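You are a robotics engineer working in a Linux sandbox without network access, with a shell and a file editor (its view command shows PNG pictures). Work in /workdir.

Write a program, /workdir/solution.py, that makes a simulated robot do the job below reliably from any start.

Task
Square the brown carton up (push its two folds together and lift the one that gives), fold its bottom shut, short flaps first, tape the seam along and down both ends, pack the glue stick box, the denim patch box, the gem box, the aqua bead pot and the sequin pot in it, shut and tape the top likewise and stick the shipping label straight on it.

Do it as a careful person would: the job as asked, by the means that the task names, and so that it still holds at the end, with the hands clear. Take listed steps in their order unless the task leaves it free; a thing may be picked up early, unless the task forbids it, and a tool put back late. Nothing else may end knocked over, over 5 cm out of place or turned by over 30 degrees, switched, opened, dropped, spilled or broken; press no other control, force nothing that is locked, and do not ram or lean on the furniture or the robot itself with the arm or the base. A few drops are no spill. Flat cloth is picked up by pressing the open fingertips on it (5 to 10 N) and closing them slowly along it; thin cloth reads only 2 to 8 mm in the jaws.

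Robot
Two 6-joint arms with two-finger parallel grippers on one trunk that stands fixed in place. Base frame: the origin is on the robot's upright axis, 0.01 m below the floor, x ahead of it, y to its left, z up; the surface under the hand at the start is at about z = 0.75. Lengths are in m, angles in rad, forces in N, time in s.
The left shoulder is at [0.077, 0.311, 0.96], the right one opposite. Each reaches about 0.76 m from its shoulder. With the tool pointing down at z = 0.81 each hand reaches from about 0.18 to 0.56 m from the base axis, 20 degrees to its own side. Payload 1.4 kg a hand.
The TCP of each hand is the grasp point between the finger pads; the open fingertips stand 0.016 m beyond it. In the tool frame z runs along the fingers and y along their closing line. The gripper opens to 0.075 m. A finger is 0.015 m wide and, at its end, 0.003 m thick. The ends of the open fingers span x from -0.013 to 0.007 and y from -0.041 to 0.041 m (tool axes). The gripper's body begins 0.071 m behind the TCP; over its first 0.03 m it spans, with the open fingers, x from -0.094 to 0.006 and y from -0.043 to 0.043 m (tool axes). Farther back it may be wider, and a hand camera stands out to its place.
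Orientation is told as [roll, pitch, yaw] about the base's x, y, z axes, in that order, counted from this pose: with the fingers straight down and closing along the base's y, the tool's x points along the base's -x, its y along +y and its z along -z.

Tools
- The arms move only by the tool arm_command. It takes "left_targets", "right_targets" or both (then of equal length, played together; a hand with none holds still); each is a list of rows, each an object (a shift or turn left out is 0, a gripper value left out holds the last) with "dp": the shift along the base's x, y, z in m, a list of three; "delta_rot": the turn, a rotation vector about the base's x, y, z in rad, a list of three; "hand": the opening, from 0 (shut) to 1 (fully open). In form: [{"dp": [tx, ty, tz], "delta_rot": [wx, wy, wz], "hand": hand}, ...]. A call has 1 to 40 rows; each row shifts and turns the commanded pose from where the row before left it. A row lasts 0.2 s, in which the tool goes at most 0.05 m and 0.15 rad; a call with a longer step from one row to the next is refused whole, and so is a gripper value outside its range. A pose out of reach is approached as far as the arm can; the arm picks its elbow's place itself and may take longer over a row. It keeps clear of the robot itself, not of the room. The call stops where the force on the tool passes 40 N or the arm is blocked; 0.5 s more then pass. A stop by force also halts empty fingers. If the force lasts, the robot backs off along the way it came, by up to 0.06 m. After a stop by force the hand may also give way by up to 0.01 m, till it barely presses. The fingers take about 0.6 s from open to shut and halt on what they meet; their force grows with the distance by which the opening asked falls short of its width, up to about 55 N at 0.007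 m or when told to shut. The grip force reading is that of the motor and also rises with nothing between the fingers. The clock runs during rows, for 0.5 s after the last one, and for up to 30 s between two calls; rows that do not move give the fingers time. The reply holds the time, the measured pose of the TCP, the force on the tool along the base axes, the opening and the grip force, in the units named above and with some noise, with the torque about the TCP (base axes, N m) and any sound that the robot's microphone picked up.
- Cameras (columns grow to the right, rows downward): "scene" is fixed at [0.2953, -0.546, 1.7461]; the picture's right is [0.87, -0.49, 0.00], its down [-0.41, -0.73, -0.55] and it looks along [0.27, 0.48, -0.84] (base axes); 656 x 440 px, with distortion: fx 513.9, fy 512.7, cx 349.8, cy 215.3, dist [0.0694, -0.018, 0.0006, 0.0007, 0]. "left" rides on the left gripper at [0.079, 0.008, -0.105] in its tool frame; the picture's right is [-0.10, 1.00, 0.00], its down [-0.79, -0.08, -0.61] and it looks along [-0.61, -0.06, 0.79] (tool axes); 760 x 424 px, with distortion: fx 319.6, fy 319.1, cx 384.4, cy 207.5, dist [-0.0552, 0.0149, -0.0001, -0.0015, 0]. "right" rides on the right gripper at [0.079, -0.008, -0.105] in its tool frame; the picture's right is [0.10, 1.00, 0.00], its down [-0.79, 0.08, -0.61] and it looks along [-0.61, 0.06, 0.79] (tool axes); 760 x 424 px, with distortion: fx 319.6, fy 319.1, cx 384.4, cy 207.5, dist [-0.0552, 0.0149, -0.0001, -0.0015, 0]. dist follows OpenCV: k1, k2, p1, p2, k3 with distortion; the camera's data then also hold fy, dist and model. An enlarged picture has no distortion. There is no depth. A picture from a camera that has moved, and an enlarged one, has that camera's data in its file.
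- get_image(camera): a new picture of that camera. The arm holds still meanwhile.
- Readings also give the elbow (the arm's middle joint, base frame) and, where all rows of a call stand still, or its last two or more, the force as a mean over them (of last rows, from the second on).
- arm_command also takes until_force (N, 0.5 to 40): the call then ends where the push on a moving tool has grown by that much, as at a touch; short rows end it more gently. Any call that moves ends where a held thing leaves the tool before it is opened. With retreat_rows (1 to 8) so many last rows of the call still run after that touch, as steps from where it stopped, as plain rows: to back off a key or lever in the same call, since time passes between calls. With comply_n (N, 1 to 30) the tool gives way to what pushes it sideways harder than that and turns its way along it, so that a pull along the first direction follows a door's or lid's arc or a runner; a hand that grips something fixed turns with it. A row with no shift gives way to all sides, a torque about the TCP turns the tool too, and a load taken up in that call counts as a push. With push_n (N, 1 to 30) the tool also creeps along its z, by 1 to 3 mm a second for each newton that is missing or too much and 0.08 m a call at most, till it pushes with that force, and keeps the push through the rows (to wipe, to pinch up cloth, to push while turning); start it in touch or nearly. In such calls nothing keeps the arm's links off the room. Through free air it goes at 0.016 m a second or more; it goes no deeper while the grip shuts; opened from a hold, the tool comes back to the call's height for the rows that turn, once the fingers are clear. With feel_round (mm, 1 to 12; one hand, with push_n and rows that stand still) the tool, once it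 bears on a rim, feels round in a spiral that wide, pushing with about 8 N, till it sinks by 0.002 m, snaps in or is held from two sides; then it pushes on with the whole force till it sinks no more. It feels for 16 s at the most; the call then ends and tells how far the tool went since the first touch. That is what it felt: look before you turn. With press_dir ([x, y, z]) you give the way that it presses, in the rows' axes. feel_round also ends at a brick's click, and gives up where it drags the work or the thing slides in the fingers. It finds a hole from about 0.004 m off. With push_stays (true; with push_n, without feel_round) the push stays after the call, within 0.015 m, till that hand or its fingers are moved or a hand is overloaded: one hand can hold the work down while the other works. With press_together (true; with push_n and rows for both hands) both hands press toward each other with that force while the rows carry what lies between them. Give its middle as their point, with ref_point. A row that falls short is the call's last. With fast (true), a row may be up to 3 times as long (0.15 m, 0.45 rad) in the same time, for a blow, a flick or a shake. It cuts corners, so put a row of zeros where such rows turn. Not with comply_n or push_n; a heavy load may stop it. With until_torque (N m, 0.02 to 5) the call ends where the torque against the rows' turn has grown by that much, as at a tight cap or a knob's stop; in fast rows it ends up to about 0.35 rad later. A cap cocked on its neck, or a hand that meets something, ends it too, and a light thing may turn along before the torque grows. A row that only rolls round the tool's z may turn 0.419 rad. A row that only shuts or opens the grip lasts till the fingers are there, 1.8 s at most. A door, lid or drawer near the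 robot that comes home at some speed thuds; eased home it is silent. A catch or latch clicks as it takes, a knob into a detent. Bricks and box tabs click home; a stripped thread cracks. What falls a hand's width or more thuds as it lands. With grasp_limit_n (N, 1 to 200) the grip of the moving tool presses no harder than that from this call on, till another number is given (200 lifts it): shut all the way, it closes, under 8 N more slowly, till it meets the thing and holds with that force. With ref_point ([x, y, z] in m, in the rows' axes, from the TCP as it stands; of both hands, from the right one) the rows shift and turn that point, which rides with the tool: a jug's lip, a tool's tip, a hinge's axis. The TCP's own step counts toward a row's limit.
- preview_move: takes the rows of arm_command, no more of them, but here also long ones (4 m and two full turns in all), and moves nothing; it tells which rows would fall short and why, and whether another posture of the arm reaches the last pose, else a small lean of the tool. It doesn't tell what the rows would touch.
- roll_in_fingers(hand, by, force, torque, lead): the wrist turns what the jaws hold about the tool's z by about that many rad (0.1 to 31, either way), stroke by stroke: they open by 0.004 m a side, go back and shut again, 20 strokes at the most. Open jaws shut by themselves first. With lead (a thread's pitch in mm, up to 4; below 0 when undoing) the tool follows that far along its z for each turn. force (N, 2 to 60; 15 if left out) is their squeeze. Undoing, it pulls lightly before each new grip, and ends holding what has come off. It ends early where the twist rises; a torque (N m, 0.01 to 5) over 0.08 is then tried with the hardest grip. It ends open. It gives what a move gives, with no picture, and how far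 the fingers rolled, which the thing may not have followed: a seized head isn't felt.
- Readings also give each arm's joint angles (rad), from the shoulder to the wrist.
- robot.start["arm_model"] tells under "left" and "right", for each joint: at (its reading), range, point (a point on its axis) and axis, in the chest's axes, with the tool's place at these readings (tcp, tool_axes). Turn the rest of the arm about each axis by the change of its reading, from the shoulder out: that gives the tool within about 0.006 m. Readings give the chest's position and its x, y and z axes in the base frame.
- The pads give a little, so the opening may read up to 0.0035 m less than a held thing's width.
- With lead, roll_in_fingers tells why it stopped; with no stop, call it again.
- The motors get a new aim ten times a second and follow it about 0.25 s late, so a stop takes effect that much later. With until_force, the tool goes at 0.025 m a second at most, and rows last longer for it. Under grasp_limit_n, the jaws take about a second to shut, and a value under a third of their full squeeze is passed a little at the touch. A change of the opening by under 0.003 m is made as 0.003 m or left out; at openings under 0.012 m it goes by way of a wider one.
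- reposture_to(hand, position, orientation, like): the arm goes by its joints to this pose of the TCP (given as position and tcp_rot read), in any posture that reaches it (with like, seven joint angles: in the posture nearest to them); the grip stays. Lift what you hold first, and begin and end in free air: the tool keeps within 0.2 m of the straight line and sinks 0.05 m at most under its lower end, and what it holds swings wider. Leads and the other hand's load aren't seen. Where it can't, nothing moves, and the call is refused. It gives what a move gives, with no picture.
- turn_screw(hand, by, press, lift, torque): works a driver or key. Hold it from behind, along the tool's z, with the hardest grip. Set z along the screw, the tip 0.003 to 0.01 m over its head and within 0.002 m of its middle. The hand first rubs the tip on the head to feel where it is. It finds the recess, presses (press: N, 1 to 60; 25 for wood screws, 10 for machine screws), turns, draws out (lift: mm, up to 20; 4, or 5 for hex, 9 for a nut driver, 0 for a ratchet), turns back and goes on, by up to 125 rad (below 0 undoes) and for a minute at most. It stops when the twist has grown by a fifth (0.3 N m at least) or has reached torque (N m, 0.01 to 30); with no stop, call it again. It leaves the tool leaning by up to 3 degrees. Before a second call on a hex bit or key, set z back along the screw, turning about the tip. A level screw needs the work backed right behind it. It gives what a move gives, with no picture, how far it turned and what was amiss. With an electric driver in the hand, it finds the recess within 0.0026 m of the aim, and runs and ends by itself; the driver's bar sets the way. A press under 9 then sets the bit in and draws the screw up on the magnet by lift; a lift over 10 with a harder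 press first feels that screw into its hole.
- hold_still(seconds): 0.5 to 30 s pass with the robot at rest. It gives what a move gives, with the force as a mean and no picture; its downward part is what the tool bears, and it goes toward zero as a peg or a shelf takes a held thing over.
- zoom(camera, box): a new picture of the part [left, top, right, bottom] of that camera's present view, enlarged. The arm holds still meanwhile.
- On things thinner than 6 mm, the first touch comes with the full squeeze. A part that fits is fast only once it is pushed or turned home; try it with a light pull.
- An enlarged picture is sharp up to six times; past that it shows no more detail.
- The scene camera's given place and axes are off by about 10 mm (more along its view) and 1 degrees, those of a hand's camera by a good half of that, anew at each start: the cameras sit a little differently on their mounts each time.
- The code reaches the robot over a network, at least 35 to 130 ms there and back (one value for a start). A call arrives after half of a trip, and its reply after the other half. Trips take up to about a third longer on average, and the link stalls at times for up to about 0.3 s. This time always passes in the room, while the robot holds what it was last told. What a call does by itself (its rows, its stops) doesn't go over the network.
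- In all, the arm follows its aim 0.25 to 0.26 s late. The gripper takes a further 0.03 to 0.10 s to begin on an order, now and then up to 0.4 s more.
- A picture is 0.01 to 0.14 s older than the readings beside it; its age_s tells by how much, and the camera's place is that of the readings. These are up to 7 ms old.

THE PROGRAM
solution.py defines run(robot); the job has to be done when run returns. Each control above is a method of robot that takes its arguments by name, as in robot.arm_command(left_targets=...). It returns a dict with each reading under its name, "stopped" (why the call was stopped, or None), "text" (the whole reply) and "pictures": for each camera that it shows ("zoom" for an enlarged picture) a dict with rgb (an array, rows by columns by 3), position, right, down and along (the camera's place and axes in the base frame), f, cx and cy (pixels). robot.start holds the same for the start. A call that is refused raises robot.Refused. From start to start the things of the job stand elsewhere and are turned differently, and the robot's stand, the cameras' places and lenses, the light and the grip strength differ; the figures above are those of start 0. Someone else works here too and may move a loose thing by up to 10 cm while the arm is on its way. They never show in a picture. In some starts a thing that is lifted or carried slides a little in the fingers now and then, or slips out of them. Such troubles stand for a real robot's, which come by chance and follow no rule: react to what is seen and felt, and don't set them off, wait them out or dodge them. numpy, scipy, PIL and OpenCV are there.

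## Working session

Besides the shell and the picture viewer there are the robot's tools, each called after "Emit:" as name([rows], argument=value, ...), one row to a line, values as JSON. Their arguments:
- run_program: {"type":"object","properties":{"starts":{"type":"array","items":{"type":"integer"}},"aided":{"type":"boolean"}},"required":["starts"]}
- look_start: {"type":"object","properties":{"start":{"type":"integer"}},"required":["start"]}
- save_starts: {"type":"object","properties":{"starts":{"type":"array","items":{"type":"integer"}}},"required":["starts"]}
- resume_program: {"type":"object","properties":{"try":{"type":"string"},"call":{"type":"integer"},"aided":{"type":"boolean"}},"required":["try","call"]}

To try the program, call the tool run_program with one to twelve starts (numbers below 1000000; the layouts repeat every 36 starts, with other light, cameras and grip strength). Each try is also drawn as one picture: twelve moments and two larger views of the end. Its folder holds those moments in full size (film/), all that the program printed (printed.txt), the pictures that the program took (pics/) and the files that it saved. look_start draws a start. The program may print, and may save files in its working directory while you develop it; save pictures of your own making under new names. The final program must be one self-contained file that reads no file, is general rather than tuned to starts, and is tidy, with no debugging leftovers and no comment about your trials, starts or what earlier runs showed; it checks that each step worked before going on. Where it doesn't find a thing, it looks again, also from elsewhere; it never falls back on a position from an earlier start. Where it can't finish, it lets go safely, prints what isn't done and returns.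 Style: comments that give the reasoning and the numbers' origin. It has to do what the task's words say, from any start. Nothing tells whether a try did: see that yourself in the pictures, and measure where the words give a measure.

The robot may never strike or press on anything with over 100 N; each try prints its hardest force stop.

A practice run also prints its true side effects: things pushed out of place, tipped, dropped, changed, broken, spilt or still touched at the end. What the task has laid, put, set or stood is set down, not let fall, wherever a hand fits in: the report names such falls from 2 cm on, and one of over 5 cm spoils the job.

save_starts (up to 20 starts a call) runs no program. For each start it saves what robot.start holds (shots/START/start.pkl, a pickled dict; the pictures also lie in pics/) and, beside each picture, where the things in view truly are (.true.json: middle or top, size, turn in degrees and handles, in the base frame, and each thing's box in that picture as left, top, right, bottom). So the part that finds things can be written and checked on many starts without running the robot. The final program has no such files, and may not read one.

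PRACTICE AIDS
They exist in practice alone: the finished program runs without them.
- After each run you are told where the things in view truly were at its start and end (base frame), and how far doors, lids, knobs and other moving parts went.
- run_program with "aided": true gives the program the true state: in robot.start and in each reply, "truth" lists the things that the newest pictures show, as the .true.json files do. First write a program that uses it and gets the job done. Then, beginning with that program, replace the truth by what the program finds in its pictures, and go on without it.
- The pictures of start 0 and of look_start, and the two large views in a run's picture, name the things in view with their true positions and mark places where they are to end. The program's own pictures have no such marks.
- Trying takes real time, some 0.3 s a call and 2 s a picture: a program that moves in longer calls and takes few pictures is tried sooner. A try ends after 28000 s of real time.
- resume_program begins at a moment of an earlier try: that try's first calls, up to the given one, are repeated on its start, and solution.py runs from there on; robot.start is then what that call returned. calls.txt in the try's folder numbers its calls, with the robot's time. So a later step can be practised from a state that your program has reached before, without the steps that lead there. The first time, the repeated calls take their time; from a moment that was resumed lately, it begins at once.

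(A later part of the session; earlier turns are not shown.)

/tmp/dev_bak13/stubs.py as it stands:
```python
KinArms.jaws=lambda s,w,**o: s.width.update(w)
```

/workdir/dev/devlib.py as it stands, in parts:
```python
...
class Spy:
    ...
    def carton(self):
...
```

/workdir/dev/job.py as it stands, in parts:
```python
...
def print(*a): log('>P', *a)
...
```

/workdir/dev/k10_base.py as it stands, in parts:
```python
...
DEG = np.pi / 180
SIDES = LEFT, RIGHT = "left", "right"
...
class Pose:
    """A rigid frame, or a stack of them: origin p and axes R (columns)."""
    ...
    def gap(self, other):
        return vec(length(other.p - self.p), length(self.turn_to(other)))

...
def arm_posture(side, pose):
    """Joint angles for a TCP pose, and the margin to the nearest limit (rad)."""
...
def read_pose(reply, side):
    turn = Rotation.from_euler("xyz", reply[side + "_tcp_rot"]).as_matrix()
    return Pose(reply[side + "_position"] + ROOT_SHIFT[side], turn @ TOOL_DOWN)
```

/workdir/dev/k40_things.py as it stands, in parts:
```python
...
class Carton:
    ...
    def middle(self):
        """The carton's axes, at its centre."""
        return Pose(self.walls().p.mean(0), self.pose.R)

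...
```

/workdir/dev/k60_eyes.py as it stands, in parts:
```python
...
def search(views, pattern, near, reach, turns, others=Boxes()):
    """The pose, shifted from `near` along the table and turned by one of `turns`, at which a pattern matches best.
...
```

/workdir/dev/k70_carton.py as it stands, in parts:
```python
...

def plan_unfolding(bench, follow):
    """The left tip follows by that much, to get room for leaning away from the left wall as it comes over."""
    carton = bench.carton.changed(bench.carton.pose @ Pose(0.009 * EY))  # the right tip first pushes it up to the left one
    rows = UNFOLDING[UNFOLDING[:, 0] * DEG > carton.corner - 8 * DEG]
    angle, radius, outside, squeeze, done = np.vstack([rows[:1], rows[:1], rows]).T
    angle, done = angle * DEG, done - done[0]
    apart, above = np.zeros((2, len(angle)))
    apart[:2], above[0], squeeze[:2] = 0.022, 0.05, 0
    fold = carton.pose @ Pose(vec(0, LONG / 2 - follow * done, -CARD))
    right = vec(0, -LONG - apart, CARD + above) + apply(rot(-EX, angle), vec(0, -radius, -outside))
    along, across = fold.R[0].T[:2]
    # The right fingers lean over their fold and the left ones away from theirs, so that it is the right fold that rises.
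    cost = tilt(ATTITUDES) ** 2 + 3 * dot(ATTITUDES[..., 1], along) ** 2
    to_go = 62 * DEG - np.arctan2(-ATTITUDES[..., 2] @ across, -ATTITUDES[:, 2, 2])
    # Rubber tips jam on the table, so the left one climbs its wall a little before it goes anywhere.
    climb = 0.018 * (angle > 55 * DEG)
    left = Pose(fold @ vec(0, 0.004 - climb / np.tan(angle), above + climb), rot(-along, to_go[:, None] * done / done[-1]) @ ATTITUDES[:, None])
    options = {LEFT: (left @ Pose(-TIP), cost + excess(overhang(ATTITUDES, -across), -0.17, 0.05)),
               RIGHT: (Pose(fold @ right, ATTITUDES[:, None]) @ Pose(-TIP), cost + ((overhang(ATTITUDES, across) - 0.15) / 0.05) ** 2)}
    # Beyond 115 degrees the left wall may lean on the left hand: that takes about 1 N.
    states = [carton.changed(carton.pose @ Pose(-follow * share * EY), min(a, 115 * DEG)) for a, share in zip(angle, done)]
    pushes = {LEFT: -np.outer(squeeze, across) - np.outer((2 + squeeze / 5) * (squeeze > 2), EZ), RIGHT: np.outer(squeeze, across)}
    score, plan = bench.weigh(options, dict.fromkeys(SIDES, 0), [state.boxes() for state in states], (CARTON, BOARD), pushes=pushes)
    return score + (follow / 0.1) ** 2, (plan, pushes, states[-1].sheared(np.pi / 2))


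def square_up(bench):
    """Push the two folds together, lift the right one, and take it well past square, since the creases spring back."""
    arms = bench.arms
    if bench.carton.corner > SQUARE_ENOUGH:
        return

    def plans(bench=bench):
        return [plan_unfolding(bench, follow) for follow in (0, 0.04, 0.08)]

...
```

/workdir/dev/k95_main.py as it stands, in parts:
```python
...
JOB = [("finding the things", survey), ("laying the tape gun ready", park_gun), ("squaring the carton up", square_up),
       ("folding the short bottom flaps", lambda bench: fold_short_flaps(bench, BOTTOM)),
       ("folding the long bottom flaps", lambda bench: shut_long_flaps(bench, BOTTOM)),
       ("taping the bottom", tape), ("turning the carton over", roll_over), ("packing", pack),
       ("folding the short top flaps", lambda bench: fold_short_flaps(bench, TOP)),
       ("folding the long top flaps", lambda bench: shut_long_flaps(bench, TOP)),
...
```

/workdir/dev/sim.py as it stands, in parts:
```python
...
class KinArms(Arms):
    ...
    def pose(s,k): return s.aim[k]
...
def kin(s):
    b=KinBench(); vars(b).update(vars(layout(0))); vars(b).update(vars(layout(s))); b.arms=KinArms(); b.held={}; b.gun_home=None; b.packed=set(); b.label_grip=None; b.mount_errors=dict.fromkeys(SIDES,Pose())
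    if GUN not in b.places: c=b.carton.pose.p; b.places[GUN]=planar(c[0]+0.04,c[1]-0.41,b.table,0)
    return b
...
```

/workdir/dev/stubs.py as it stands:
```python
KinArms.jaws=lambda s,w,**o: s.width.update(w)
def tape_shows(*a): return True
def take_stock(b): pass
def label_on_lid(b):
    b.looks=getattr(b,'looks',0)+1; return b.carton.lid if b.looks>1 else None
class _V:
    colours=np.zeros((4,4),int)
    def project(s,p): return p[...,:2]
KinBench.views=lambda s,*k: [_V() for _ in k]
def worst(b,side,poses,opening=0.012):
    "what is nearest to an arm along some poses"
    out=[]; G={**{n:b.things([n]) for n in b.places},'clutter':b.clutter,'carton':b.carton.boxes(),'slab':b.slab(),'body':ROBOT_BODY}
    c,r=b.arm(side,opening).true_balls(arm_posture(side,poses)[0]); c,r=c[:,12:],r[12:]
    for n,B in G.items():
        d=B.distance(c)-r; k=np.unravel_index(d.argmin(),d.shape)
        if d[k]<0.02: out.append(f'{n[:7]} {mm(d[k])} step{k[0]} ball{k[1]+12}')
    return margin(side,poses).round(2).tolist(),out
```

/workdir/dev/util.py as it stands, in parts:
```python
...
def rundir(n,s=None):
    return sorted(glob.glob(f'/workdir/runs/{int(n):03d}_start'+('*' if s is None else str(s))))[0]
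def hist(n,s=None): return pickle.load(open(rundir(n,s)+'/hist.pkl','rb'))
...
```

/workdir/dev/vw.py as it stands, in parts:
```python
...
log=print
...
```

```bash
cd /workdir && dev/Q 67 14 197 258 | grep -v -E "w(74|75|1\.0)" | cut -c1-200; echo; dev/Q 67 7 93 118 | cut -c1-200
```

```text
#197 | L[.306 .121 .96 ] e[-2 1 -4] F[0 1 3]
#198 | L[.452 .17 .806] e[-2 2 -2] F[-11 3 0]
#199 | R[.311 -.228 .96 ] e[-1 2 -3] F[0 -1 3]
#200 | R[.316 -.257 .806] e[-4 0 -2] F[2 -2 3]
#204 | L[.448 .172 .772] e[-5 4 -4] F[-5 1 3] | R[.317 -.257 .774] e[-2 0 -2] F[1 -2 4]
#205 | L[.452 .171 .772] e[-1 3 -4] F[-6 2 -1]
#206 | L[.456 .169 .774] e[3 1 -2] F[0 0 -4]
#207 | L[.459 .166 .782] e[5 -2 6] F[3 -2 -2]
#208 | L[.455 .166 .756] e[2 -2 2] F[1 0 4] | R[.316 -.257 .761] e[-3 0 7] F[-2 -2 12]
#209 | L[.454 .167 .757] e[0 -1 -3] F[5 -2 -2] | R[.319 -.257 .765] e[0 0 0] F[3 -1 -4]
#210 | L[.45 .17 .764] e[-3 2 4] F[3 0 -4]
#211 | L[.454 .168 .763] e[0 0 3] F[-5 2 0]
#212 | L[.433 .1 .77 ] e[-15 -52 10] F[-7 4 0] | R[.352 -.202 .777] e[27 39 12] F[-6 -2 0] C[.428, .078, .748] y-104 t0
#213 | L[.433 .07 .772] e[-4 -57 12] F[11 -3 -3] | R[.371 -.239 .771] e[12 40 5] F[-6 1 3] C[.427, .078, .748] y-104 t0
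#214 | L[.431 .087 .768] e[-5 -40 8] F[4 -4 1] | R[.363 -.265 .767] e[3 14 2] F[3 2 0] C[.427, .085, .748] y-104 t0
#215 | L[.432 .112 .768] e[-4 -15 8] F[3 -5 8] | R[.353 -.277 .764] e[-6 2 -1] F[6 2 -4] C[.427, .11, .748] y-103 t0
#216 | L[.431 .111 .768] e[8 13 8] F[-2 6 8] | R[.388 -.305 .764] e[-8 9 -1] F[-8 1 2]
#217 | L[.429 .096 .768] e[6 -2 8] F[-1 4 9] | R[.393 -.315 .765] e[-3 0 0] F[-6 3 1] C[.426, .094, .748] y-103 t0
#218 | L[.43 .09 .768] e[6 -8 8] F[4 1 13] | R[.395 -.315 .765] e[-1 0 0] F[-6 1 1] C[.426, .088, .748] y-103 t0
#219 | L[.428 .05 .768] e[18 -17 8] F[-6 9 11] | R[.415 -.34 .763] e[-16 6 -2] F[-9 2 2] C[.426, .048, .748] y-103 t0
#220 | L[.429 .049 .768] e[19 -18 8] F[3 -1 11] | R[.425 -.346 .764] e[-6 0 -1] F[-4 2 0]
#221 | L[.43 .048 .768] e[20 -19 8] F[7 -5 15] | R[.432 -.346 .763] e[0 1 -2] F[5 0 -3]
#222 | L[.423 .06 .768] e[13 -7 8] F[4 -6 16] | R[.438 -.37 .766] e[7 -23 1] F[0 2 -4] C[.419, .06, .748] y-102 t0
#223 | L[.401 .111 .79 ] e[-8 28 -16] F[-1 0 -5] | R[.433 -.386 .812] e[0 -24 1] F[0 1 -4] C[.401, .096, .748] y-100 t0
#224 | L[.338 .046 .955] e[-1 12 -8] F[9 -5 2]
#226 | L[.34 .032 .962] e[0 -2 -1] F[3 0 -2]
#228 | R[.341 -.316 .967] e[1 -8 0] F[7 -2 2]
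> #237 C (.379,.007,-10) upNone c2 0,-0,0,-0 0,0,0,0 | moved d[-41 147 0] r13 c-0 f0@2 
- slide the carton .7
- right margin .27 z[.17 .04 -.98] cam[-.26 .97 0. ] -> z[.17 .04 -.98] cam[-.26 .97 0. ]
- left margin .41 z[0. -.64 -.77] cam[-0. .77 -.64] -> z[0. -.64 -.77] cam[-0. .77 -.64]
#238 | R[.242 -.071 .985] e[2 -1 -3] F[6 0 3]
#239 | R[.524 -.021 .804] e[-2 1 -4] F[-13 -8 0]
#240 | L[.242 .063 .996] e[-2 3 -1] F[5 -4 3]
#241 | L[.229 .047 .805] e[-1 3 -1] F[3 -5 -1]
#245 | L[.228 .048 .772] e[-2 4 -2] F[-2 0 5] | R[.523 -.022 .77 ] e[-3 0 -6] F[2 0 3]
#246 | L[.228 .046 .771] e[-2 2 -2] F[-3 5 4] | R[.523 -.021 .77 ] e[-3 1 -6] F[-8 -4 -1]
#247 | L[.232 .042 .774] e[2 -2 1] F[-3 5 1] | R[.527 -.019 .776] e[1 3 0] F[-2 -1 -3]
#248 | L[.232 .044 .773] e[2 -1 0] F[-1 4 -1] | R[.529 -.023 .78 ] e[3 -1 4] F[13 7 -3]
#249 | L[.232 .043 .753] e[3 -2 1] F[2 0 5] | R[.527 -.025 .758] e[1 -3 4] F[3 1 4]
#250 | L[.23 .045 .756] e[1 0 -1] F[4 -2 -6] | R[.526 -.025 .757] e[0 -4 -4] F[1 1 -3]
#251 | R[.527 -.023 .768] e[1 -1 6] F[8 5 -4]
#252 | R[.528 -.024 .766] e[2 -2 5] F[5 2 2]
#253 | L[.233 .049 .755] e[-12 7 -2] F[-20 9 8] | R[.513 -.02 .766] e[2 -1 4] F[18 1 -3] C[.394, .098, .75] y-100 t1
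#254 | L[.231 -.004 .749] e[-27 28 -8] F[-16 18 13] | R[.513 -.067 .759] e[-12 5 -3] F[15 5 -3] C[.392, .049, .748] y-98 t0
#255 | L[.229 -.007 .746] e[-28 25 -11] F[-18 20 19] | R[.512 -.071 .759] e[-14 1 -3] F[15 5 -2] C[.392, .045, .748] y-98 t0
#256 | L[.22 -.008 .747] e[-38 25 -9] F[-2 0 2] | R[.513 -.074 .759] e[-12 -2 -3] F[0 0 1] C[.393, .044, .748] y-99 t0 W=2.0 !! stopped in row 2 (left hand): the force on the tool passed its limit at 
>P While squaring the carton up: a move was cut short (stopped in row 2 (left hand): the force on the tool passed its limit at 40 N (the readings are from after the stop); the commanded pose is now th
#257 | L[.233 -.012 .749] e[0 1 0] F[-2 0 1]

#93 | R[.386 -.572 .814] e[0 -2 -2] F[2 -1 -4] w46.8
> STEP 2 #93 t=170
- slide the carton 2.0
- left margin .16 z[.33 -.09 -.94] cam[-.26 -.97 0. ] -> z[.33 -.09 -.94] cam[-.26 -.97 0. ]
- right margin .55 z[0. .5 -.87] cam[-0. -.87 -.5 ] -> z[0. .5 -.87] cam[-0. -.87 -.5 ]
#94 | L[.538 .148 .792] e[-1 3 -5] F[-10 3 2] I[.385, .017, .826] y-30
#95 | R[.385 -.571 .816] e[-1 -1 0] F[0 0 -4]
#96 | R[.386 -.127 .793] e[-3 -1 -3] F[8 0 -2]
#100 | L[.539 .148 .761] e[-1 3 -4] F[1 1 5] | R[.386 -.127 .761] e[-3 -1 -3] F[0 -1 4]
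#101 | L[.538 .148 .76 ] e[-2 3 -5] F[5 -1 -2] | R[.388 -.125 .762] e[-1 0 -3] F[-7 -1 1]
#102 | L[.537 .145 .761] e[-2 0 -4] F[3 1 -5]
#103 | L[.537 .144 .764] e[-2 -1 -1] F[-1 0 -4]
#104 | L[.54 .142 .745] e[1 -3 2] F[-3 1 4] | R[.387 -.125 .752] e[-2 0 9] F[-1 -1 11]
#105 | L[.538 .143 .745] e[-2 -2 -4] F[5 0 -5] | R[.389 -.124 .756] e[0 2 0] F[6 2 -4]
#106 | L[.536 .144 .75 ] e[-3 -1 1] F[0 1 -4]
#107 | L[.538 .143 .75 ] e[-1 -2 1] F[-1 0 -2]
#108 | L[.536 .132 .754] e[5 1 6] F[15 7 -4] | R[.396 -.116 .761] e[-1 -4 6] F[-16 -14 8] C[.406, .052, .739] y-30 t0
#109 | L[.467 .041 .747] e[-40 -20 -2] F[-2 6 4] | R[.362 -.083 .789] e[61 37 33] F[7 1 -3] C[.344, -.044, .739] y-29 t0
#110 | L[.466 .043 .745] e[-41 -19 -4] F[-13 3 8] | R[.327 -.103 .766] e[27 17 10] F[0 -1 2] C[.343, -.046, .739] y-29 t0
#111 | L[.483 .052 .744] e[-24 -9 -4] F[-14 2 7] | R[.326 -.105 .765] e[25 15 9] F[-2 1 2] C[.342, -.046, .739] y-29 t0
#112 | L[.504 .035 .745] e[-11 41 -4] F[-6 13 10] | R[.306 -.092 .77 ] e[45 9 14] F[7 1 -3]
#113 | L[.502 .021 .745] e[-12 27 -4] F[-9 16 19] | R[.289 -.093 .764] e[28 8 9] F[1 -1 3] C[.341, -.046, .739] y-29 t0
#114 | L[.505 -.001 .744] e[-10 5 -5] F[0 10 13] | R[.279 -.087 .764] e[18 14 9] F[-2 -2 8] C[.335, -.044, .739] y-35 t0
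#115 | L[.516 -.004 .747] e[-35 58 -2] F[-10 18 14] | R[.278 -.083 .764] e[-6 -21 8] F[-10 -12 21] C[.336, -.043, .739] y-37 t0
#116 | L[.515 -.003 .746] e[-36 60 -3] F[-7 22 22] | R[.277 -.084 .764] e[-7 -22 8] F[-4 -13 36]
#117 | L[.518 .007 .75 ] e[-33 69 1] F[-1 2 2] | R[.281 -.08 .766] e[-3 -17 10] F[-3 -2 1] C[.337, -.042, .739] y-37 t0 W=2.0 !! stopped in row 2 (right hand): the force on the tool passed its limit a
>P While squaring the carton up: a move was cut short (stopped in row 2 (right hand): the force on the tool passed its limit at 54 N (the readings are from after the stop); the commanded pose is now t
#118 | L[.518 -.005 .747] e[1 2 0] F[-2 3 3]
```

```bash
cd /workdir && W=330 dev/Q 67 9 91 108 | cut -c1-330; dev/X 67 9 2 | cut -c1-130;  G='^- (sq|sl|ca)' dev/X 67 9 2
```

```text
#91 | R[.379 -.557 .806] e[-2 2 -1] F[1 1 -4] w46.7
> STEP 2 #91 t=168
- square the carton up 1.9
- left margin .44 z[.08 -.37 -.93] cam[-.97 .2 -.16] -> z[-.11 -.88 -.46] cam[-.99 .13 -.01]
- right margin .54 z[.15 -.09 -.98] cam[-.85 .49 -.17] -> z[.15 -.09 -.98] cam[-.85 .49 -.17]
#92 | L[.462 .176 .787] e[-1 1 -1] F[-10 2 1]
#93 | R[.379 -.557 .807] e[-2 2 1] F[1 0 -4]
#94 | R[.305 -.237 .788] e[-4 1 -1] F[6 1 -2]
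#98 | L[.46 .175 .753] e[-3 0 -3] F[-2 1 4] | R[.305 -.237 .756] e[-4 1 -2] F[0 -1 4]
#99 | L[.462 .175 .753] e[-2 0 -3] F[-3 2 1] | R[.307 -.237 .755] e[-2 1 -2] F[-1 2 2]
#100 | L[.462 .175 .753] e[-2 0 -4] F[1 1 -3]
#101 | L[.464 .175 .756] e[0 0 0] F[1 1 -4]
#102 | L[.466 .173 .738] e[3 -2 4] F[0 2 5] | R[.304 -.238 .742] e[-5 0 7] F[-5 0 17]
#103 | L[.467 .173 .737] e[3 -2 -1] F[3 -1 0] | R[.305 -.238 .742] e[-4 0 0] F[0 3 -2]
#104 | R[.309 -.239 .744] e[1 -1 2] F[-5 0 1]
#105 | R[.308 -.239 .742] e[-1 -1 0] F[-5 -2 7]
#106 | L[.46 .168 .738] e[-3 -7 0] F[0 3 7] | R[.31 -.231 .742] e[-7 -13 0] F[-8 -10 9] C[.421, .048, .733] y-110 t0
#107 | L[.465 .177 .736] e[2 2 -2] F[1 2 0] | R[.302 -.241 .744] e[-14 -24 2] F[-1 -1 1] C[.421, .049, .733] y-110 t0 W=2.0 !! stopped in row 6 (right hand): the arm was blocked (hand on something outside); the commanded pose is now the measured one
>P While squaring the carton up: a move was cut short (stopped in row 6 (right hand): the arm was blocked (hand on something outside); the commanded pose is now the measured one).
#108 | L[.459 .167 .738] e[1 1 0] F[1 2 1] C[.421, .048, .733] y-110 t0
> STEP 2 #91 t=168
>P While squaring the carton up: a move was cut short (stopped in row 6 (right hand): the arm was blocked (hand on something outsi
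> #124 C (.386,-.035,-20) upNone c2 0,-0,0,0 0,0,0,0 | moved d[-1 0 0] r0 c0 f0@5 
>P While squaring the carton up: a move was cut short (stopped in row 6 (right hand): the arm was blocked (hand on something outsi
> #157 C (.390,-.024,-19) upNone c2 0,0,0,0 0,0,0,0 | moved d[2 9 -1] r1 c-0 f0@5 
>P While squaring the carton up: a move was cut short (stopped in row 6 (right hand): the arm was blocked; the commanded pose is n
> #192 C (.391,-.011,-19) upNone c2 0,0,0,0 0,0,0,0 | moved d[0 10 -1] r1 c-1 f0@5 
>P While squaring the carton up: a move was cut short (stopped in row 6 (right hand): the arm was blocked (hand on something outsi
> #224 C (.390,-.003,-18) upNone c2 0,0,0,0 0,0,0,0 | moved d[-3 6 -1] r1 c-0 f0@3 
> #262 C (.397,.031,-14) upNone c2 0,0,0,0 0,0,0,0 | moved d[17 71 -1] r12 c-0 f0@3 
> #297 C (.376,-.038,-0) upNone c2 1,-0,0,-0 0,-0,0,0 | moved d[-4 2 -1] r2 c-0 f1@0 
> #341 C (.379,.058,-3) upNone c94 1,-0,0,-0 0,-0,0,0 | moved d[1 1 -1] r2 c4 f1@0 
- square the carton up 1.9
- square the carton up 1.9
- square the carton up 2.2
- square the carton up 2.5
- slide the carton .0
- slide the carton .3
- square the carton up 1.7
```

```bash
cd /workdir && cat > /tmp/t.py <<'EOF'
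exec(open('/workdir/dev/vw.py').read())
import re
for n,s in [(67,x) for x in (0,1,4,7,9,11,14,21,22,23,29,30)]+[(66,9)]:
    L=open(rundir(n,s)+'/log.txt').read(); a=int(re.search(r'STEP 2 #(\d+)',L).group(1)); m=re.search(r'STEP 3 #(\d+)',L); z=int(m.group(1)) if m else 9999
    best={k:np.zeros(2) for k in SIDES}; bq={k:np.zeros(6) for k in SIDES}; prev=None
    for h in hist(n,s):
        if not a<=h['n']<=z or h['call']!='arm_command': continue
        for k in SIDES:
            S=Pose(*h['sent'][k]); R=read_pose(h,k)
            g=S.gap(R); dq=arm_posture(k,S)[0]-arm_posture(k,R)[0]
            if h['stopped']:
                if 'blocked' in h['stopped'] and k==RIGHT: print('   STOP',h['n'],np.round(g,3),np.round(dq,2),np.round(arm_posture(k,S)[0],2))
            else: best[k]=np.maximum(best[k],g); bq[k]=np.maximum(bq[k],np.abs(dq))
    print(n,s,*[f'{k[0]} {np.round(best[k],3)} {np.round(bq[k],2)}' for k in SIDES])
print([h['text'] for h in hist(67,9) if h['n']==107][0][:900])
EOF
python3 /tmp/t.py 2>&1 | sed 's/0\././g; s/  */ /g' | cut -c1-900
```

```text
67 0 l [.148 .535] [.09 .04 .08 .37 .26 .09] r [.167 .563] [.15 .04 .06 .23 .44 .13]
67 1 l [.12 .468] [.1 .08 .13 .39 .39 .1 ] r [.147 .562] [.12 .07 .07 .22 .46 .15]
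67 4 l [.147 .45 ] [.16 .11 .1 .27 .33 .13] r [.163 .547] [.17 .11 .14 .2 .46 .15]
67 7 l [.105 .39 ] [.1 .2 .17 .38 .37 .1 ] r [.136 .488] [.13 .07 .1 .27 .46 .13]
 STOP 107 [.191 .727] [ .07 -.05 -.1 -.42 -.43 .14] [ .35 .36 2.25 -.16 1.3 .88]
 STOP 140 [.183 .687] [ .07 -.06 -.09 -.4 -.39 .14] [ .36 .36 2.25 -.16 1.3 .88]
 STOP 175 [.193 .713] [ .08 -.06 -.11 -.41 -.39 .12] [ .4 .38 2.2 -.2 1.26 .66]
 STOP 207 [.192 .713] [ .08 -.06 -.1 -.43 -.37 .12] [ .43 .39 2.17 -.18 1.29 .69]
67 9 l [.113 .418] [.12 .06 .06 .28 .36 .09] r [.181 .663] [.1 .07 .1 .38 .45 .13]
67 11 l [.082 .361] [.08 .06 .07 .09 .34 .09] r [.156 .59 ] [.1 .06 .1 .19 .48 .13]
67 14 l [.127 .455] [.12 .11 .11 .33 .4 .1 ] r [.144 .575] [.1 .11 .11 .27 .45 .14]
67 21 l [.114 .371] [.13 .06 .04 .21 .34 .11] r [.122 .524] [.1 .04 .03 .07 .49 .13]
67 22 l [.106 .468] [.11 .06 .04 .05 .4 .1 ] r [.149 .52 ] [.14 .05 .05 .12 .46 .14]
67 23 l [.121 .487] [.12 .08 .09 .14 .37 .1 ] r [.18 .634] [.11 .07 .11 .31 .42 .13]
67 29 l [.12 .422] [.13 .06 .04 .17 .38 .09] r [.149 .498] [.15 .04 .03 .07 .47 .13]
67 30 l [.123 .403] [.14 .06 .05 .26 .39 .12] r [.128 .5 ] [.11 .05 .09 .32 .45 .14]
 STOP 102 [.189 .729] [ .07 -.06 -.09 -.45 -.42 .14] [ .36 .37 2.25 -.19 1.28 .88]
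 STOP 128 [.189 .721] [ .08 -.05 -.09 -.44 -.41 .14] [ .37 .39 2.22 -.16 1.3 .89]
 STOP 154 [.189 .719] [ .07 -.05 -.1 -.44 -.4 .11] [ .39 .4 2.2 -.2 1.25 .65]
66 9 l [.125 .468] [.13 .06 .05 .11 .38 .1 ] r [.176 .674] [.07 .06 .09 .41 .38 .13]
t: 196.0
left_position: [.4586, .1665, .7447]
left_tcp_rot: [-.347, -.147, -.218]
left_ft_force: [.9, 1.7, .5]
left_moment: [.03, .06, -.01]
left_gripper_width: .0
left_grasp_force: 38.4
left_joint angles: [.19, .885, .0, 1.552, .567, 1.22, -.03]
left_elbow: [.2801, .2581, 1.1271]
right_position: [.3135, -.2225, .7496]
right_tcp_rot: [-.037, -.18, -.473]
right_ft_force: [-.8, -1.4, 1.0]
right_moment: [.12, -.07, .0]
right_gripper_width: .0
right_grasp_force: 43.8
right_joint angles: [.278, .415, .0, 2.356, .264, 1.719, .747]
right_elbow: [.1821, -.2651, 1.2009]
left joints allow a turn about the tool's z of: [2.094, -2.094]
right joints allow a turn about the tool's z of: [1.222, -2.967]
chest position: [-.0, .0001, .96]
chest axes: [[1.0, .0001, .0], [-.0001, 1.0, .0], [.0, .0, 1.0]]
stops so far: 1
stopped in row 6 (right hand): the arm was
```

```bash
cd /workdir && sed -n '1,177p' dev/k50_bench.py | sed -n '/def clutter\|def things/,$p'; cat dev/sim.py | cut -c1-220 | head -60
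```

```text
    def things(self, names):
        return sum((SHAPES[name].at(self.places[name]) for name in names if name in self.places), Boxes())

    def obstacles(self):
        return self.clutter + self.things(self.places) + self.slab() + (self.carton.boxes() if self.carton else Boxes())

    def arm(self, side, opening=None, push=None):
        """An arm as it is now, or with another opening or push."""
        point, burden = leverage(*self.held.get(side, (None, None))[:2])
        return Arm(side, self.arms.width[side] if opening is None else opening, self.load[side],
                   [(self.arms.push[side] if push is None else push, point), burden])

    def free_air(self, side, opening=None):
        return Space(self.arm(side, opening), self.obstacles(), other=self.arm(OTHER[side]).at(self.arms.aim[OTHER[side]]))

    def weigh(self, options, openings, cartons=None, touched=(CARTON,), alone=False, pushes=()):
        """Score and plan: the best stroke for each hand in `options` (strokes and their costs), the hands keeping clear of each other.

        `openings` and `pushes` hold for whole strokes or step by step. `cartons` lists the carton's boxes step by step, and
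        `touched` names what the fingertips may meet. With `alone`, the other hand will be out of the way.
        """
        steps = next(iter(options.values()))[0].shape[1]
        work, avoid = self.slab() + self.things(touched), self.clutter + self.things(set(self.places) - set(touched))
        scenes = [(avoid, work + boxes) if CARTON in touched else (avoid + boxes, work) for boxes in cartons or [self.carton.boxes()] * steps]
        openings, pushes = {**self.arms.width, **openings}, {**self.arms.push, **dict(pushes)}
        arms = {side: [self.arm(side, *state) for state in zip(np.broadcast_to(openings[side], steps), np.broadcast_to(pushes[side], (steps, 3)))]
                for side in SIDES}

        def best(side, beside):
            others = [None] * steps if beside is None else map(Arm.at, arms[OTHER[side]], beside)
            index, score = best_stroke([Space(arm, *scene, other) for arm, scene, other in zip(arms[side], scenes, others)], *options[side])
            return options[side][0][index], score

        plans = []
        for first in options:
            second = OTHER[first]
            stroke, score = best(first, None if alone or second in options else [self.arms.aim[second]] * steps)
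            plans.append((score, {first: stroke}))
            if second in options:
                answer, more = best(second, stroke)
                plans[-1] = score + more, {first: stroke, second: answer}
        return min(plans, key=lambda scored: scored[0])

    def decide(self, what, plans):
        score, plan = min(plans, key=lambda scored: scored[0])
        if score >= HOPELESS:
            raise Failed(f"there is no way to {what}")
        return plan

    def choose(self, what, *args, **kwargs):
        return self.decide(what, [self.weigh(*args, **kwargs)])

    def travel(self, goals, widths=None):
        """Bring the hands to their goals through free air, one after the other. Jaws shut beforehand and open afterwards."""
        arms = self.arms
        for side, goal in goals.items():
            width = (widths or {}).get(side, arms.width[side])
            if width < arms.width[side]:
                arms.jaws({side: width})
            space = self.free_air(side)
            if OTHER[side] in list(goals)[1:] and Space(space.arm, Boxes(), other=space.other).spare(arm_posture(side, goal)[0]) < 0.01:
                self.rest(OTHER[side])
                space = self.free_air(side)
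            with contextlib.suppress(Failed):
                arms.move({side: space.route(arms.aim[side], goal)})
            self.check_hold(side)
            if length(arms.aim[side].p - goal.p) > 1e-4 or (arms.pose(side).gap(goal) > (0.012, 0.06)).any():
                arms.anchor(side)
                arms.move({side: space.route(arms.aim[side], goal)})
                self.check_hold(side)
            if width > arms.width[side]:
                arms.jaws({side: width})

    def check_hold(self, side):
        """Jaws that have lost what they held run shut."""
        if side in self.held and self.arms.opening(side) < 0.015:
            raise Failed(f"the {self.forget_hold(side)} is no longer in the {side} hand")

    def note_hold(self, side, name, pose, origin):
        self.held[side], self.load[side] = (name, pose, origin), SHAPES[name].at(pose).balls()
        self.arms.point[side], self.arms.burden[side] = leverage(name, pose)

    def forget_hold(self, side):
        self.load[side], (self.arms.point[side], self.arms.burden[side]) = NO_BALLS, leverage(None, None)
        self.let_go_at = self.arms.aim[side].p
        return self.held.pop(side)[0]

    def take(self, side, name, at, width, force):
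        """From just above it, grip a thing where it is `width` wide, and lift it."""
        self.arms.move({side: self.arms.aim[side].toward(at, 0.4)}, speed=0.06)
        self.arms.settle(side)
        self.arms.move({side: at}, speed=0.05)
        self.arms.jaws({side: 0}, grasp_limit_n=force)
        require(-0.005 < self.arms.opening(side) - width < 0.006, f"the jaws missed the {name}")
        origin = self.places.pop(name)
        self.note_hold(side, name, at.inv() @ origin, origin)
        self.arms.move({side: at.shifted(0.045 * EZ)}, speed=0.06)
        self.check_hold(side)

    def set_down(self, side, place):
        at = place @ self.held[side][1].inv()
        self.travel({side: at.shifted(0.04 * EZ)})
        self.arms.move({side: at}, speed=0.05)
        self.places[self.forget_hold(side)] = place
        self.arms.press({side: ZERO})
        self.arms.jaws({side: self.arms.opening(side) + 0.025})
        self.arms.move({side: at @ Pose(-0.06 * EZ)}, speed=0.1)

# kinematic dry run of the whole job over layouts: sim.py first,last layouts...
exec(open('/workdir/dev/vw.py').read())
import traceback
class KinArms(Arms):
    def __init__(s):
        s.aim=dict(REST); s.width=dict.fromkeys(SIDES,0.); s.push={k:np.zeros(3) for k in SIDES}; s.point={}; s.burden={}; s.t=0; s.worst=9; s.reply={}
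    def play(s,paths,widths=None,push=None,**o):
        s.width.update(widths or {}); s.push.update({k:np.array(v,float) for k,v in (push or {}).items()})
        for k,p in paths.items(): s.aim[k]=p[len(p)-1]; s.worst=min(s.worst,min(margin(k,x) for x in p))
        s.t+=0.6+0.2*max(map(len,paths.values()))
    def pose(s,k): return s.aim[k]
    def opening(s,k): return max(s.width[k],0.016)
    def force(s,k): return ZERO
class KinBench(Bench):
    def __init__(s): pass
    def wait(s,t): s.arms.t+=t
    def views(s,*k): s.arms.t+=2*len(k); return []
    def decide(s,what,plans):
        sc=min(p[0] for p in plans)
        if not what.startswith('look') or sc>6: OUT.append(f"{'-'.join(w[:5] for w in what.split() if w not in('the','a','carton'))}:{sc:.1f}"+'!'*int(sc>4))
        return Bench.decide(s,what,plans)
def require(c,t):
    if ('room' in t or 'brought' in t) and not c: raise Failed(t)
def find_carton(b,*a): return []
def has_moved(*a): return False
def find(b,name,near): b.places[name]=b.places[name].shifted(0.09*unit((near-b.places[name].p)*(1,1,0)))
def check_gun_in_hand(b): pass
def fit_place(v,parts,near,*a,**k): return near,1
def fit_outline(v,m,spread,*a,**k): return np.zeros(len(spread)),1
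exec(open('/workdir/dev/stubs.py').read())
def kin(s):
    b=KinBench(); vars(b).update(vars(layout(0))); vars(b).update(vars(layout(s))); b.arms=KinArms(); b.held={}; b.gun_home=None; b.packed=set(); b.label_grip=None; b.mount_errors=dict.fromkeys(SIDES,Pose())
    if GUN not in b.places: c=b.carton.pose.p; b.places[GUN]=planar(c[0]+0.04,c[1]-0.41,b.table,0)
    return b
if __name__=='__main__':
  a,z=map(int,sys.argv[1].split(','))
  for s in map(int,sys.argv[2:]):
    b=kin(s); OUT=[]; t=time.time()
    try:
        for k,(what,step) in list(enumerate(JOB+[TIDYING]))[1:z+1]:
            if k==a: OUT=[]
            step(b); m=b.carton.middle.p
            OUT.append(f'({m[0]:.2f},{m[1]:.2f},{b.carton.lid.yaw/DEG-90:.0f})'*(k in(3,4,7,9))+f'm{b.arms.worst:.2f}!'*int(b.arms.worst<0.02)+'|'); b.arms.worst=9
    except Failed as e: OUT.append(f'FAILED {e}')
    print(s,' '.join(OUT),f'T{b.arms.t:.0f} cpu{time.time()-t:.0f}',flush=True)
```

```bash
cd /workdir && sed -n '/^class Arm/,/^def tilt/p' dev/k30_plan.py
```

```text
class Arm:
    """An arm with its jaws at an `opening`, carrying the balls `load` and exerting `efforts`."""

    def __init__(self, side, opening, load, efforts):
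        self.side, self.opening, self.load = side, opening, load
        self.efforts = [(force, point) for force, point in efforts if force.any()]

    def true_balls(self, q):
        return arm_balls(self.side, q, self.opening, self.load)

    def sent_balls(self, q):
        """Where its command lies. The robot keeps clear of itself by that, and cuts short the rows that don't."""
        bend = bearing(self.side, q, self.efforts) / JOINT_STIFFNESS if self.efforts else 0
        centres, radii = arm_balls(self.side, q + bend - JOINT_ZERO[self.side], self.opening)
        return centres - ROOT_SHIFT[self.side], radii

    def at(self, pose):
        q = arm_posture(self.side, pose)[0]
        return self.true_balls(q), self.sent_balls(q)


def gaps_between(balls, fixed_balls):
    (centres, radii), (others, sizes) = balls, fixed_balls
    squared = dot(centres, centres)[..., None] + dot(others, others) - 2 * centres @ others.T
    return np.sqrt(np.abs(squared)) - radii[:, None] - sizes


class Space:
    """What an `arm` has to keep clear of.

    `avoid` is never to be touched. `work` may be touched by the fingertips and the load, and come the
    closer to the hand the nearer it is to the tips. `other` holds the other arm's balls, if it is near.
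    """

    def __init__(self, arm, avoid, work=Boxes(), other=None):
        self.side, self.arm, self.avoid, self.work, self.other = arm.side, arm, avoid, work, other

    def spare(self, q):
        """By how much (m) each posture is clearer than it needs to be."""
        (centres, radii), sent = self.arm.true_balls(q), self.arm.sent_balls(q)
        own = slice(AT_TIP, len(radii) - len(self.arm.load))
        from_tip = length(centres[..., own, :] - centres[..., :2, :].mean(-2, keepdims=True)) - self.arm.opening / 2
        spares = [(self.avoid + ROBOT_BODY).distance(centres) - radii - 0.012,
                  self.work.distance(centres[..., own, :]) - radii[own] - np.clip(0.15 * (from_tip - 0.06), -0.005, 0.012),
                  3 * (ROBOT_BODY.distance(sent[0]) - sent[1] - 0.013)]
        if self.other:
            # The robot wants some 0.015 round the links, and each command leads by 0.006 for friction.
            is_link = np.maximum(sent[1][:, None], self.other[1][1]) > HAND_BALLS[:, 3].max()
            spares += [gaps_between((centres, radii), self.other[0]).min(-1) - 0.016,
                       2 * (gaps_between(sent, self.other[1]) - 0.005 - 0.025 * is_link).min(-1)]
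        return np.min([spare.min(-1) for spare in spares], 0)

    def route(self, start, goal):
        """A clear way between two poses as a list of poses."""
        rng = np.random.default_rng(0)
        ends = np.clip(arm_posture(self.side, stacked([start, goal]))[0], JOINT_LOW, JOINT_HIGH)
        at_ends = np.minimum(self.spare(ends) - 0.002, 0.006)
        shares = np.linspace(0, 1, 9)[1:, None]
        vias = np.array([ends[0] * (1 - s) + ends[1] * s for s in (1 / 3, 2 / 3)])
        raised = stacked([start, goal])[None].shifted(vec(0, 0, [0.03, 0.06, 0.1, 0.15, 0.2])[:, None])
        tries = np.concatenate([vias[None], arm_posture(self.side, raised)[0]])
        for attempt in range(16):
            tries = np.clip(tries, np.minimum(JOINT_LOW + (0.1, 0.1, 0.5, 0.1, 0.1, 0.1), ends.min(0)),
                            np.maximum(JOINT_HIGH - 0.1, ends.max(0)))
            knots = np.concatenate([np.broadcast_to(ends[:1], (len(tries), 1, 6)), tries,
                                    np.broadcast_to(ends[1:], (len(tries), 1, 6))], 1)
            q = (knots[:, :-1, None] * (1 - shares) + knots[:, 1:, None] * shares).reshape(len(tries), -1, 6)
            poses = tool_pose(self.side, q)
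            need = np.minimum(np.minimum(at_ends[0] + 0.15 * length(poses.p - start.p),
                                         at_ends[1] + 0.15 * length(poses.p - goal.p)), 0.012)
            short = np.maximum(need - self.spare(q), 0)
            # The rows give poses, not joints, so the way must not need a second posture for any of them.
            short += 0.05 * (np.abs(arm_posture(self.side, poses)[0] - q).max(-1) > 0.01)
            score = 300 * (short.max(1) + short.mean(1)) + length(np.diff(knots, axis=1) * (2, 2, 1.5, 1, 1, 0.4)).sum(1)
            pick = score.argmin()
            if short[pick].max() < 0.002 and attempt != 1:
                break
            spread = rng.choice([0.05, 0.15, 0.4], (60, 1, 1))
            noise = rng.normal(size=(60, 2, 6)) * 0.7 + rng.normal(size=(60, 1, 6)) * 0.7
            tries = np.concatenate([tries[pick:pick + 1], tries[pick] + spread * noise])
        if short[pick].max() > 0.014:
            raise Failed(f"the {self.side} hand has no clear way to {np.round(goal.p, 3)}")
        return list(poses[pick][:-1]) + [goal]


def best_stroke(spaces, strokes, cost):
    """Index and score of the best among strokes, a (candidates, steps) stack of TCP poses, with a space per step.

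    To its `cost` is added: 0 if it is well within reach and clear, about 1 where it only just is, more beyond.
    """
    bound = np.broadcast_to(cost, len(strokes)).astype(float)
    room = np.full(len(strokes), np.inf)
    for step in range(len(spaces)):
        alive = np.flatnonzero((room > 0) & (bound < HOPELESS))
        room[alive] = np.minimum(room[alive], margin(spaces[0].side, strokes[alive, step]))
    bound += np.where(room > 0, excess(room, 0.25, -0.16), HOPELESS)
    order, best = np.argsort(bound), (0, HOPELESS)
    steps = list(range(len(spaces)))
    for first in range(0, len(order), 150):
        batch = order[first:first + 150]
        if bound[batch[0]] >= best[1]:
            break
        score = bound[batch]
        for step in list(steps):
            space = spaces[step]
            spare = space.spare(arm_posture(space.side, strokes[batch, step])[0])
            score = np.maximum(score, bound[batch] + excess(spare, 0.008, -0.012))
            keep = score < best[1]
            batch, score = batch[keep], score[keep]
            if keep.mean() < 0.5:  # the step that rules out most is tried first from now on
                steps.insert(0, steps.pop(steps.index(step)))
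            if not len(batch):
                break
        else:
            best = batch[score.argmin()], score.min()
    return best


def tilt(R):
```

```bash
cd /workdir && cat > /tmp/t.py <<'EOF'
__name__='x'
exec(open('/workdir/dev/sim.py').read())
U=UNFOLDING.copy()
for s in map(int,sys.argv[1:]):
    b=kin(s); OUT=[]; JOB[1][1](b); r=[]
    UNFOLDING=U; full=min(plan_unfolding(b,f)[0] for f in (0,0.04,0.08))
    if full>2.3:
        for n in (6,7,8,9):
            UNFOLDING=U[:n].copy(); UNFOLDING[-1,4]+=1e-9
            if n<8: UNFOLDING=np.vstack([UNFOLDING]); 
            src=open('/workdir/dev/k70_carton.py').read(); src=src[src.index('def plan_unfolding'):src.index('def square_up')].replace('done / done[-1]','done').replace('def plan_unfolding','def pu'); exec(src)
            r.append(round(min(pu(b,f)[0] for f in (0,0.04)),1))
        m=b.carton.middle.p; print(s,np.round(m[:2],2),round(b.carton.pose.yaw/DEG),'full %.1f'%full,'48/60/75/92:',*r,flush=True)
EOF
(python3 /tmp/t.py $(seq 0 17) > /tmp/a1 2>&1 &) ; python3 /tmp/t.py $(seq 18 35) > /tmp/a2 2>&1; sleep 15; cat /tmp/a1 /tmp/a2
```

```text
1 [ 0.39 -0.02] 23 full 4.7 48/60/75/92: 1.0 1.0 1.0 2.3
7 [0.47 0.01] 59 full 28.5 48/60/75/92: 9.8 9.8 10.0 14.9
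11 [0.38 0.04] 6 full 2.3 48/60/75/92: 0.2 0.2 0.2 0.7
17 [0.49 0.02] 10 full 2.4 48/60/75/92: 0.3 0.3 0.3 0.7
19 [ 0.52 -0.01] 22 full 3.7 48/60/75/92: 0.8 0.8 0.8 1.3
23 [0.51 0.08] 0 full 4.1 48/60/75/92: 0.3 0.3 0.4 0.6
25 [0.52 0.07] 6 full 3.8 48/60/75/92: 0.5 0.5 0.7 0.9
29 [ 0.51 -0.06] 4 full 2.4 48/60/75/92: 0.3 0.3 0.4 2.4
30 [ 0.4  -0.14] 31 full 14.7 48/60/75/92: 9.2 9.2 9.2 9.3
31 [0.49 0.02] -14 full 3.5 48/60/75/92: 0.3 0.3 0.3 0.5
32 [0.53 0.02] 19 full 4.0 48/60/75/92: 0.9 0.9 1.1 2.5
34 [0.5  0.02] -21 full 4.2 48/60/75/92: 0.4 0.4 0.4 1.0
```

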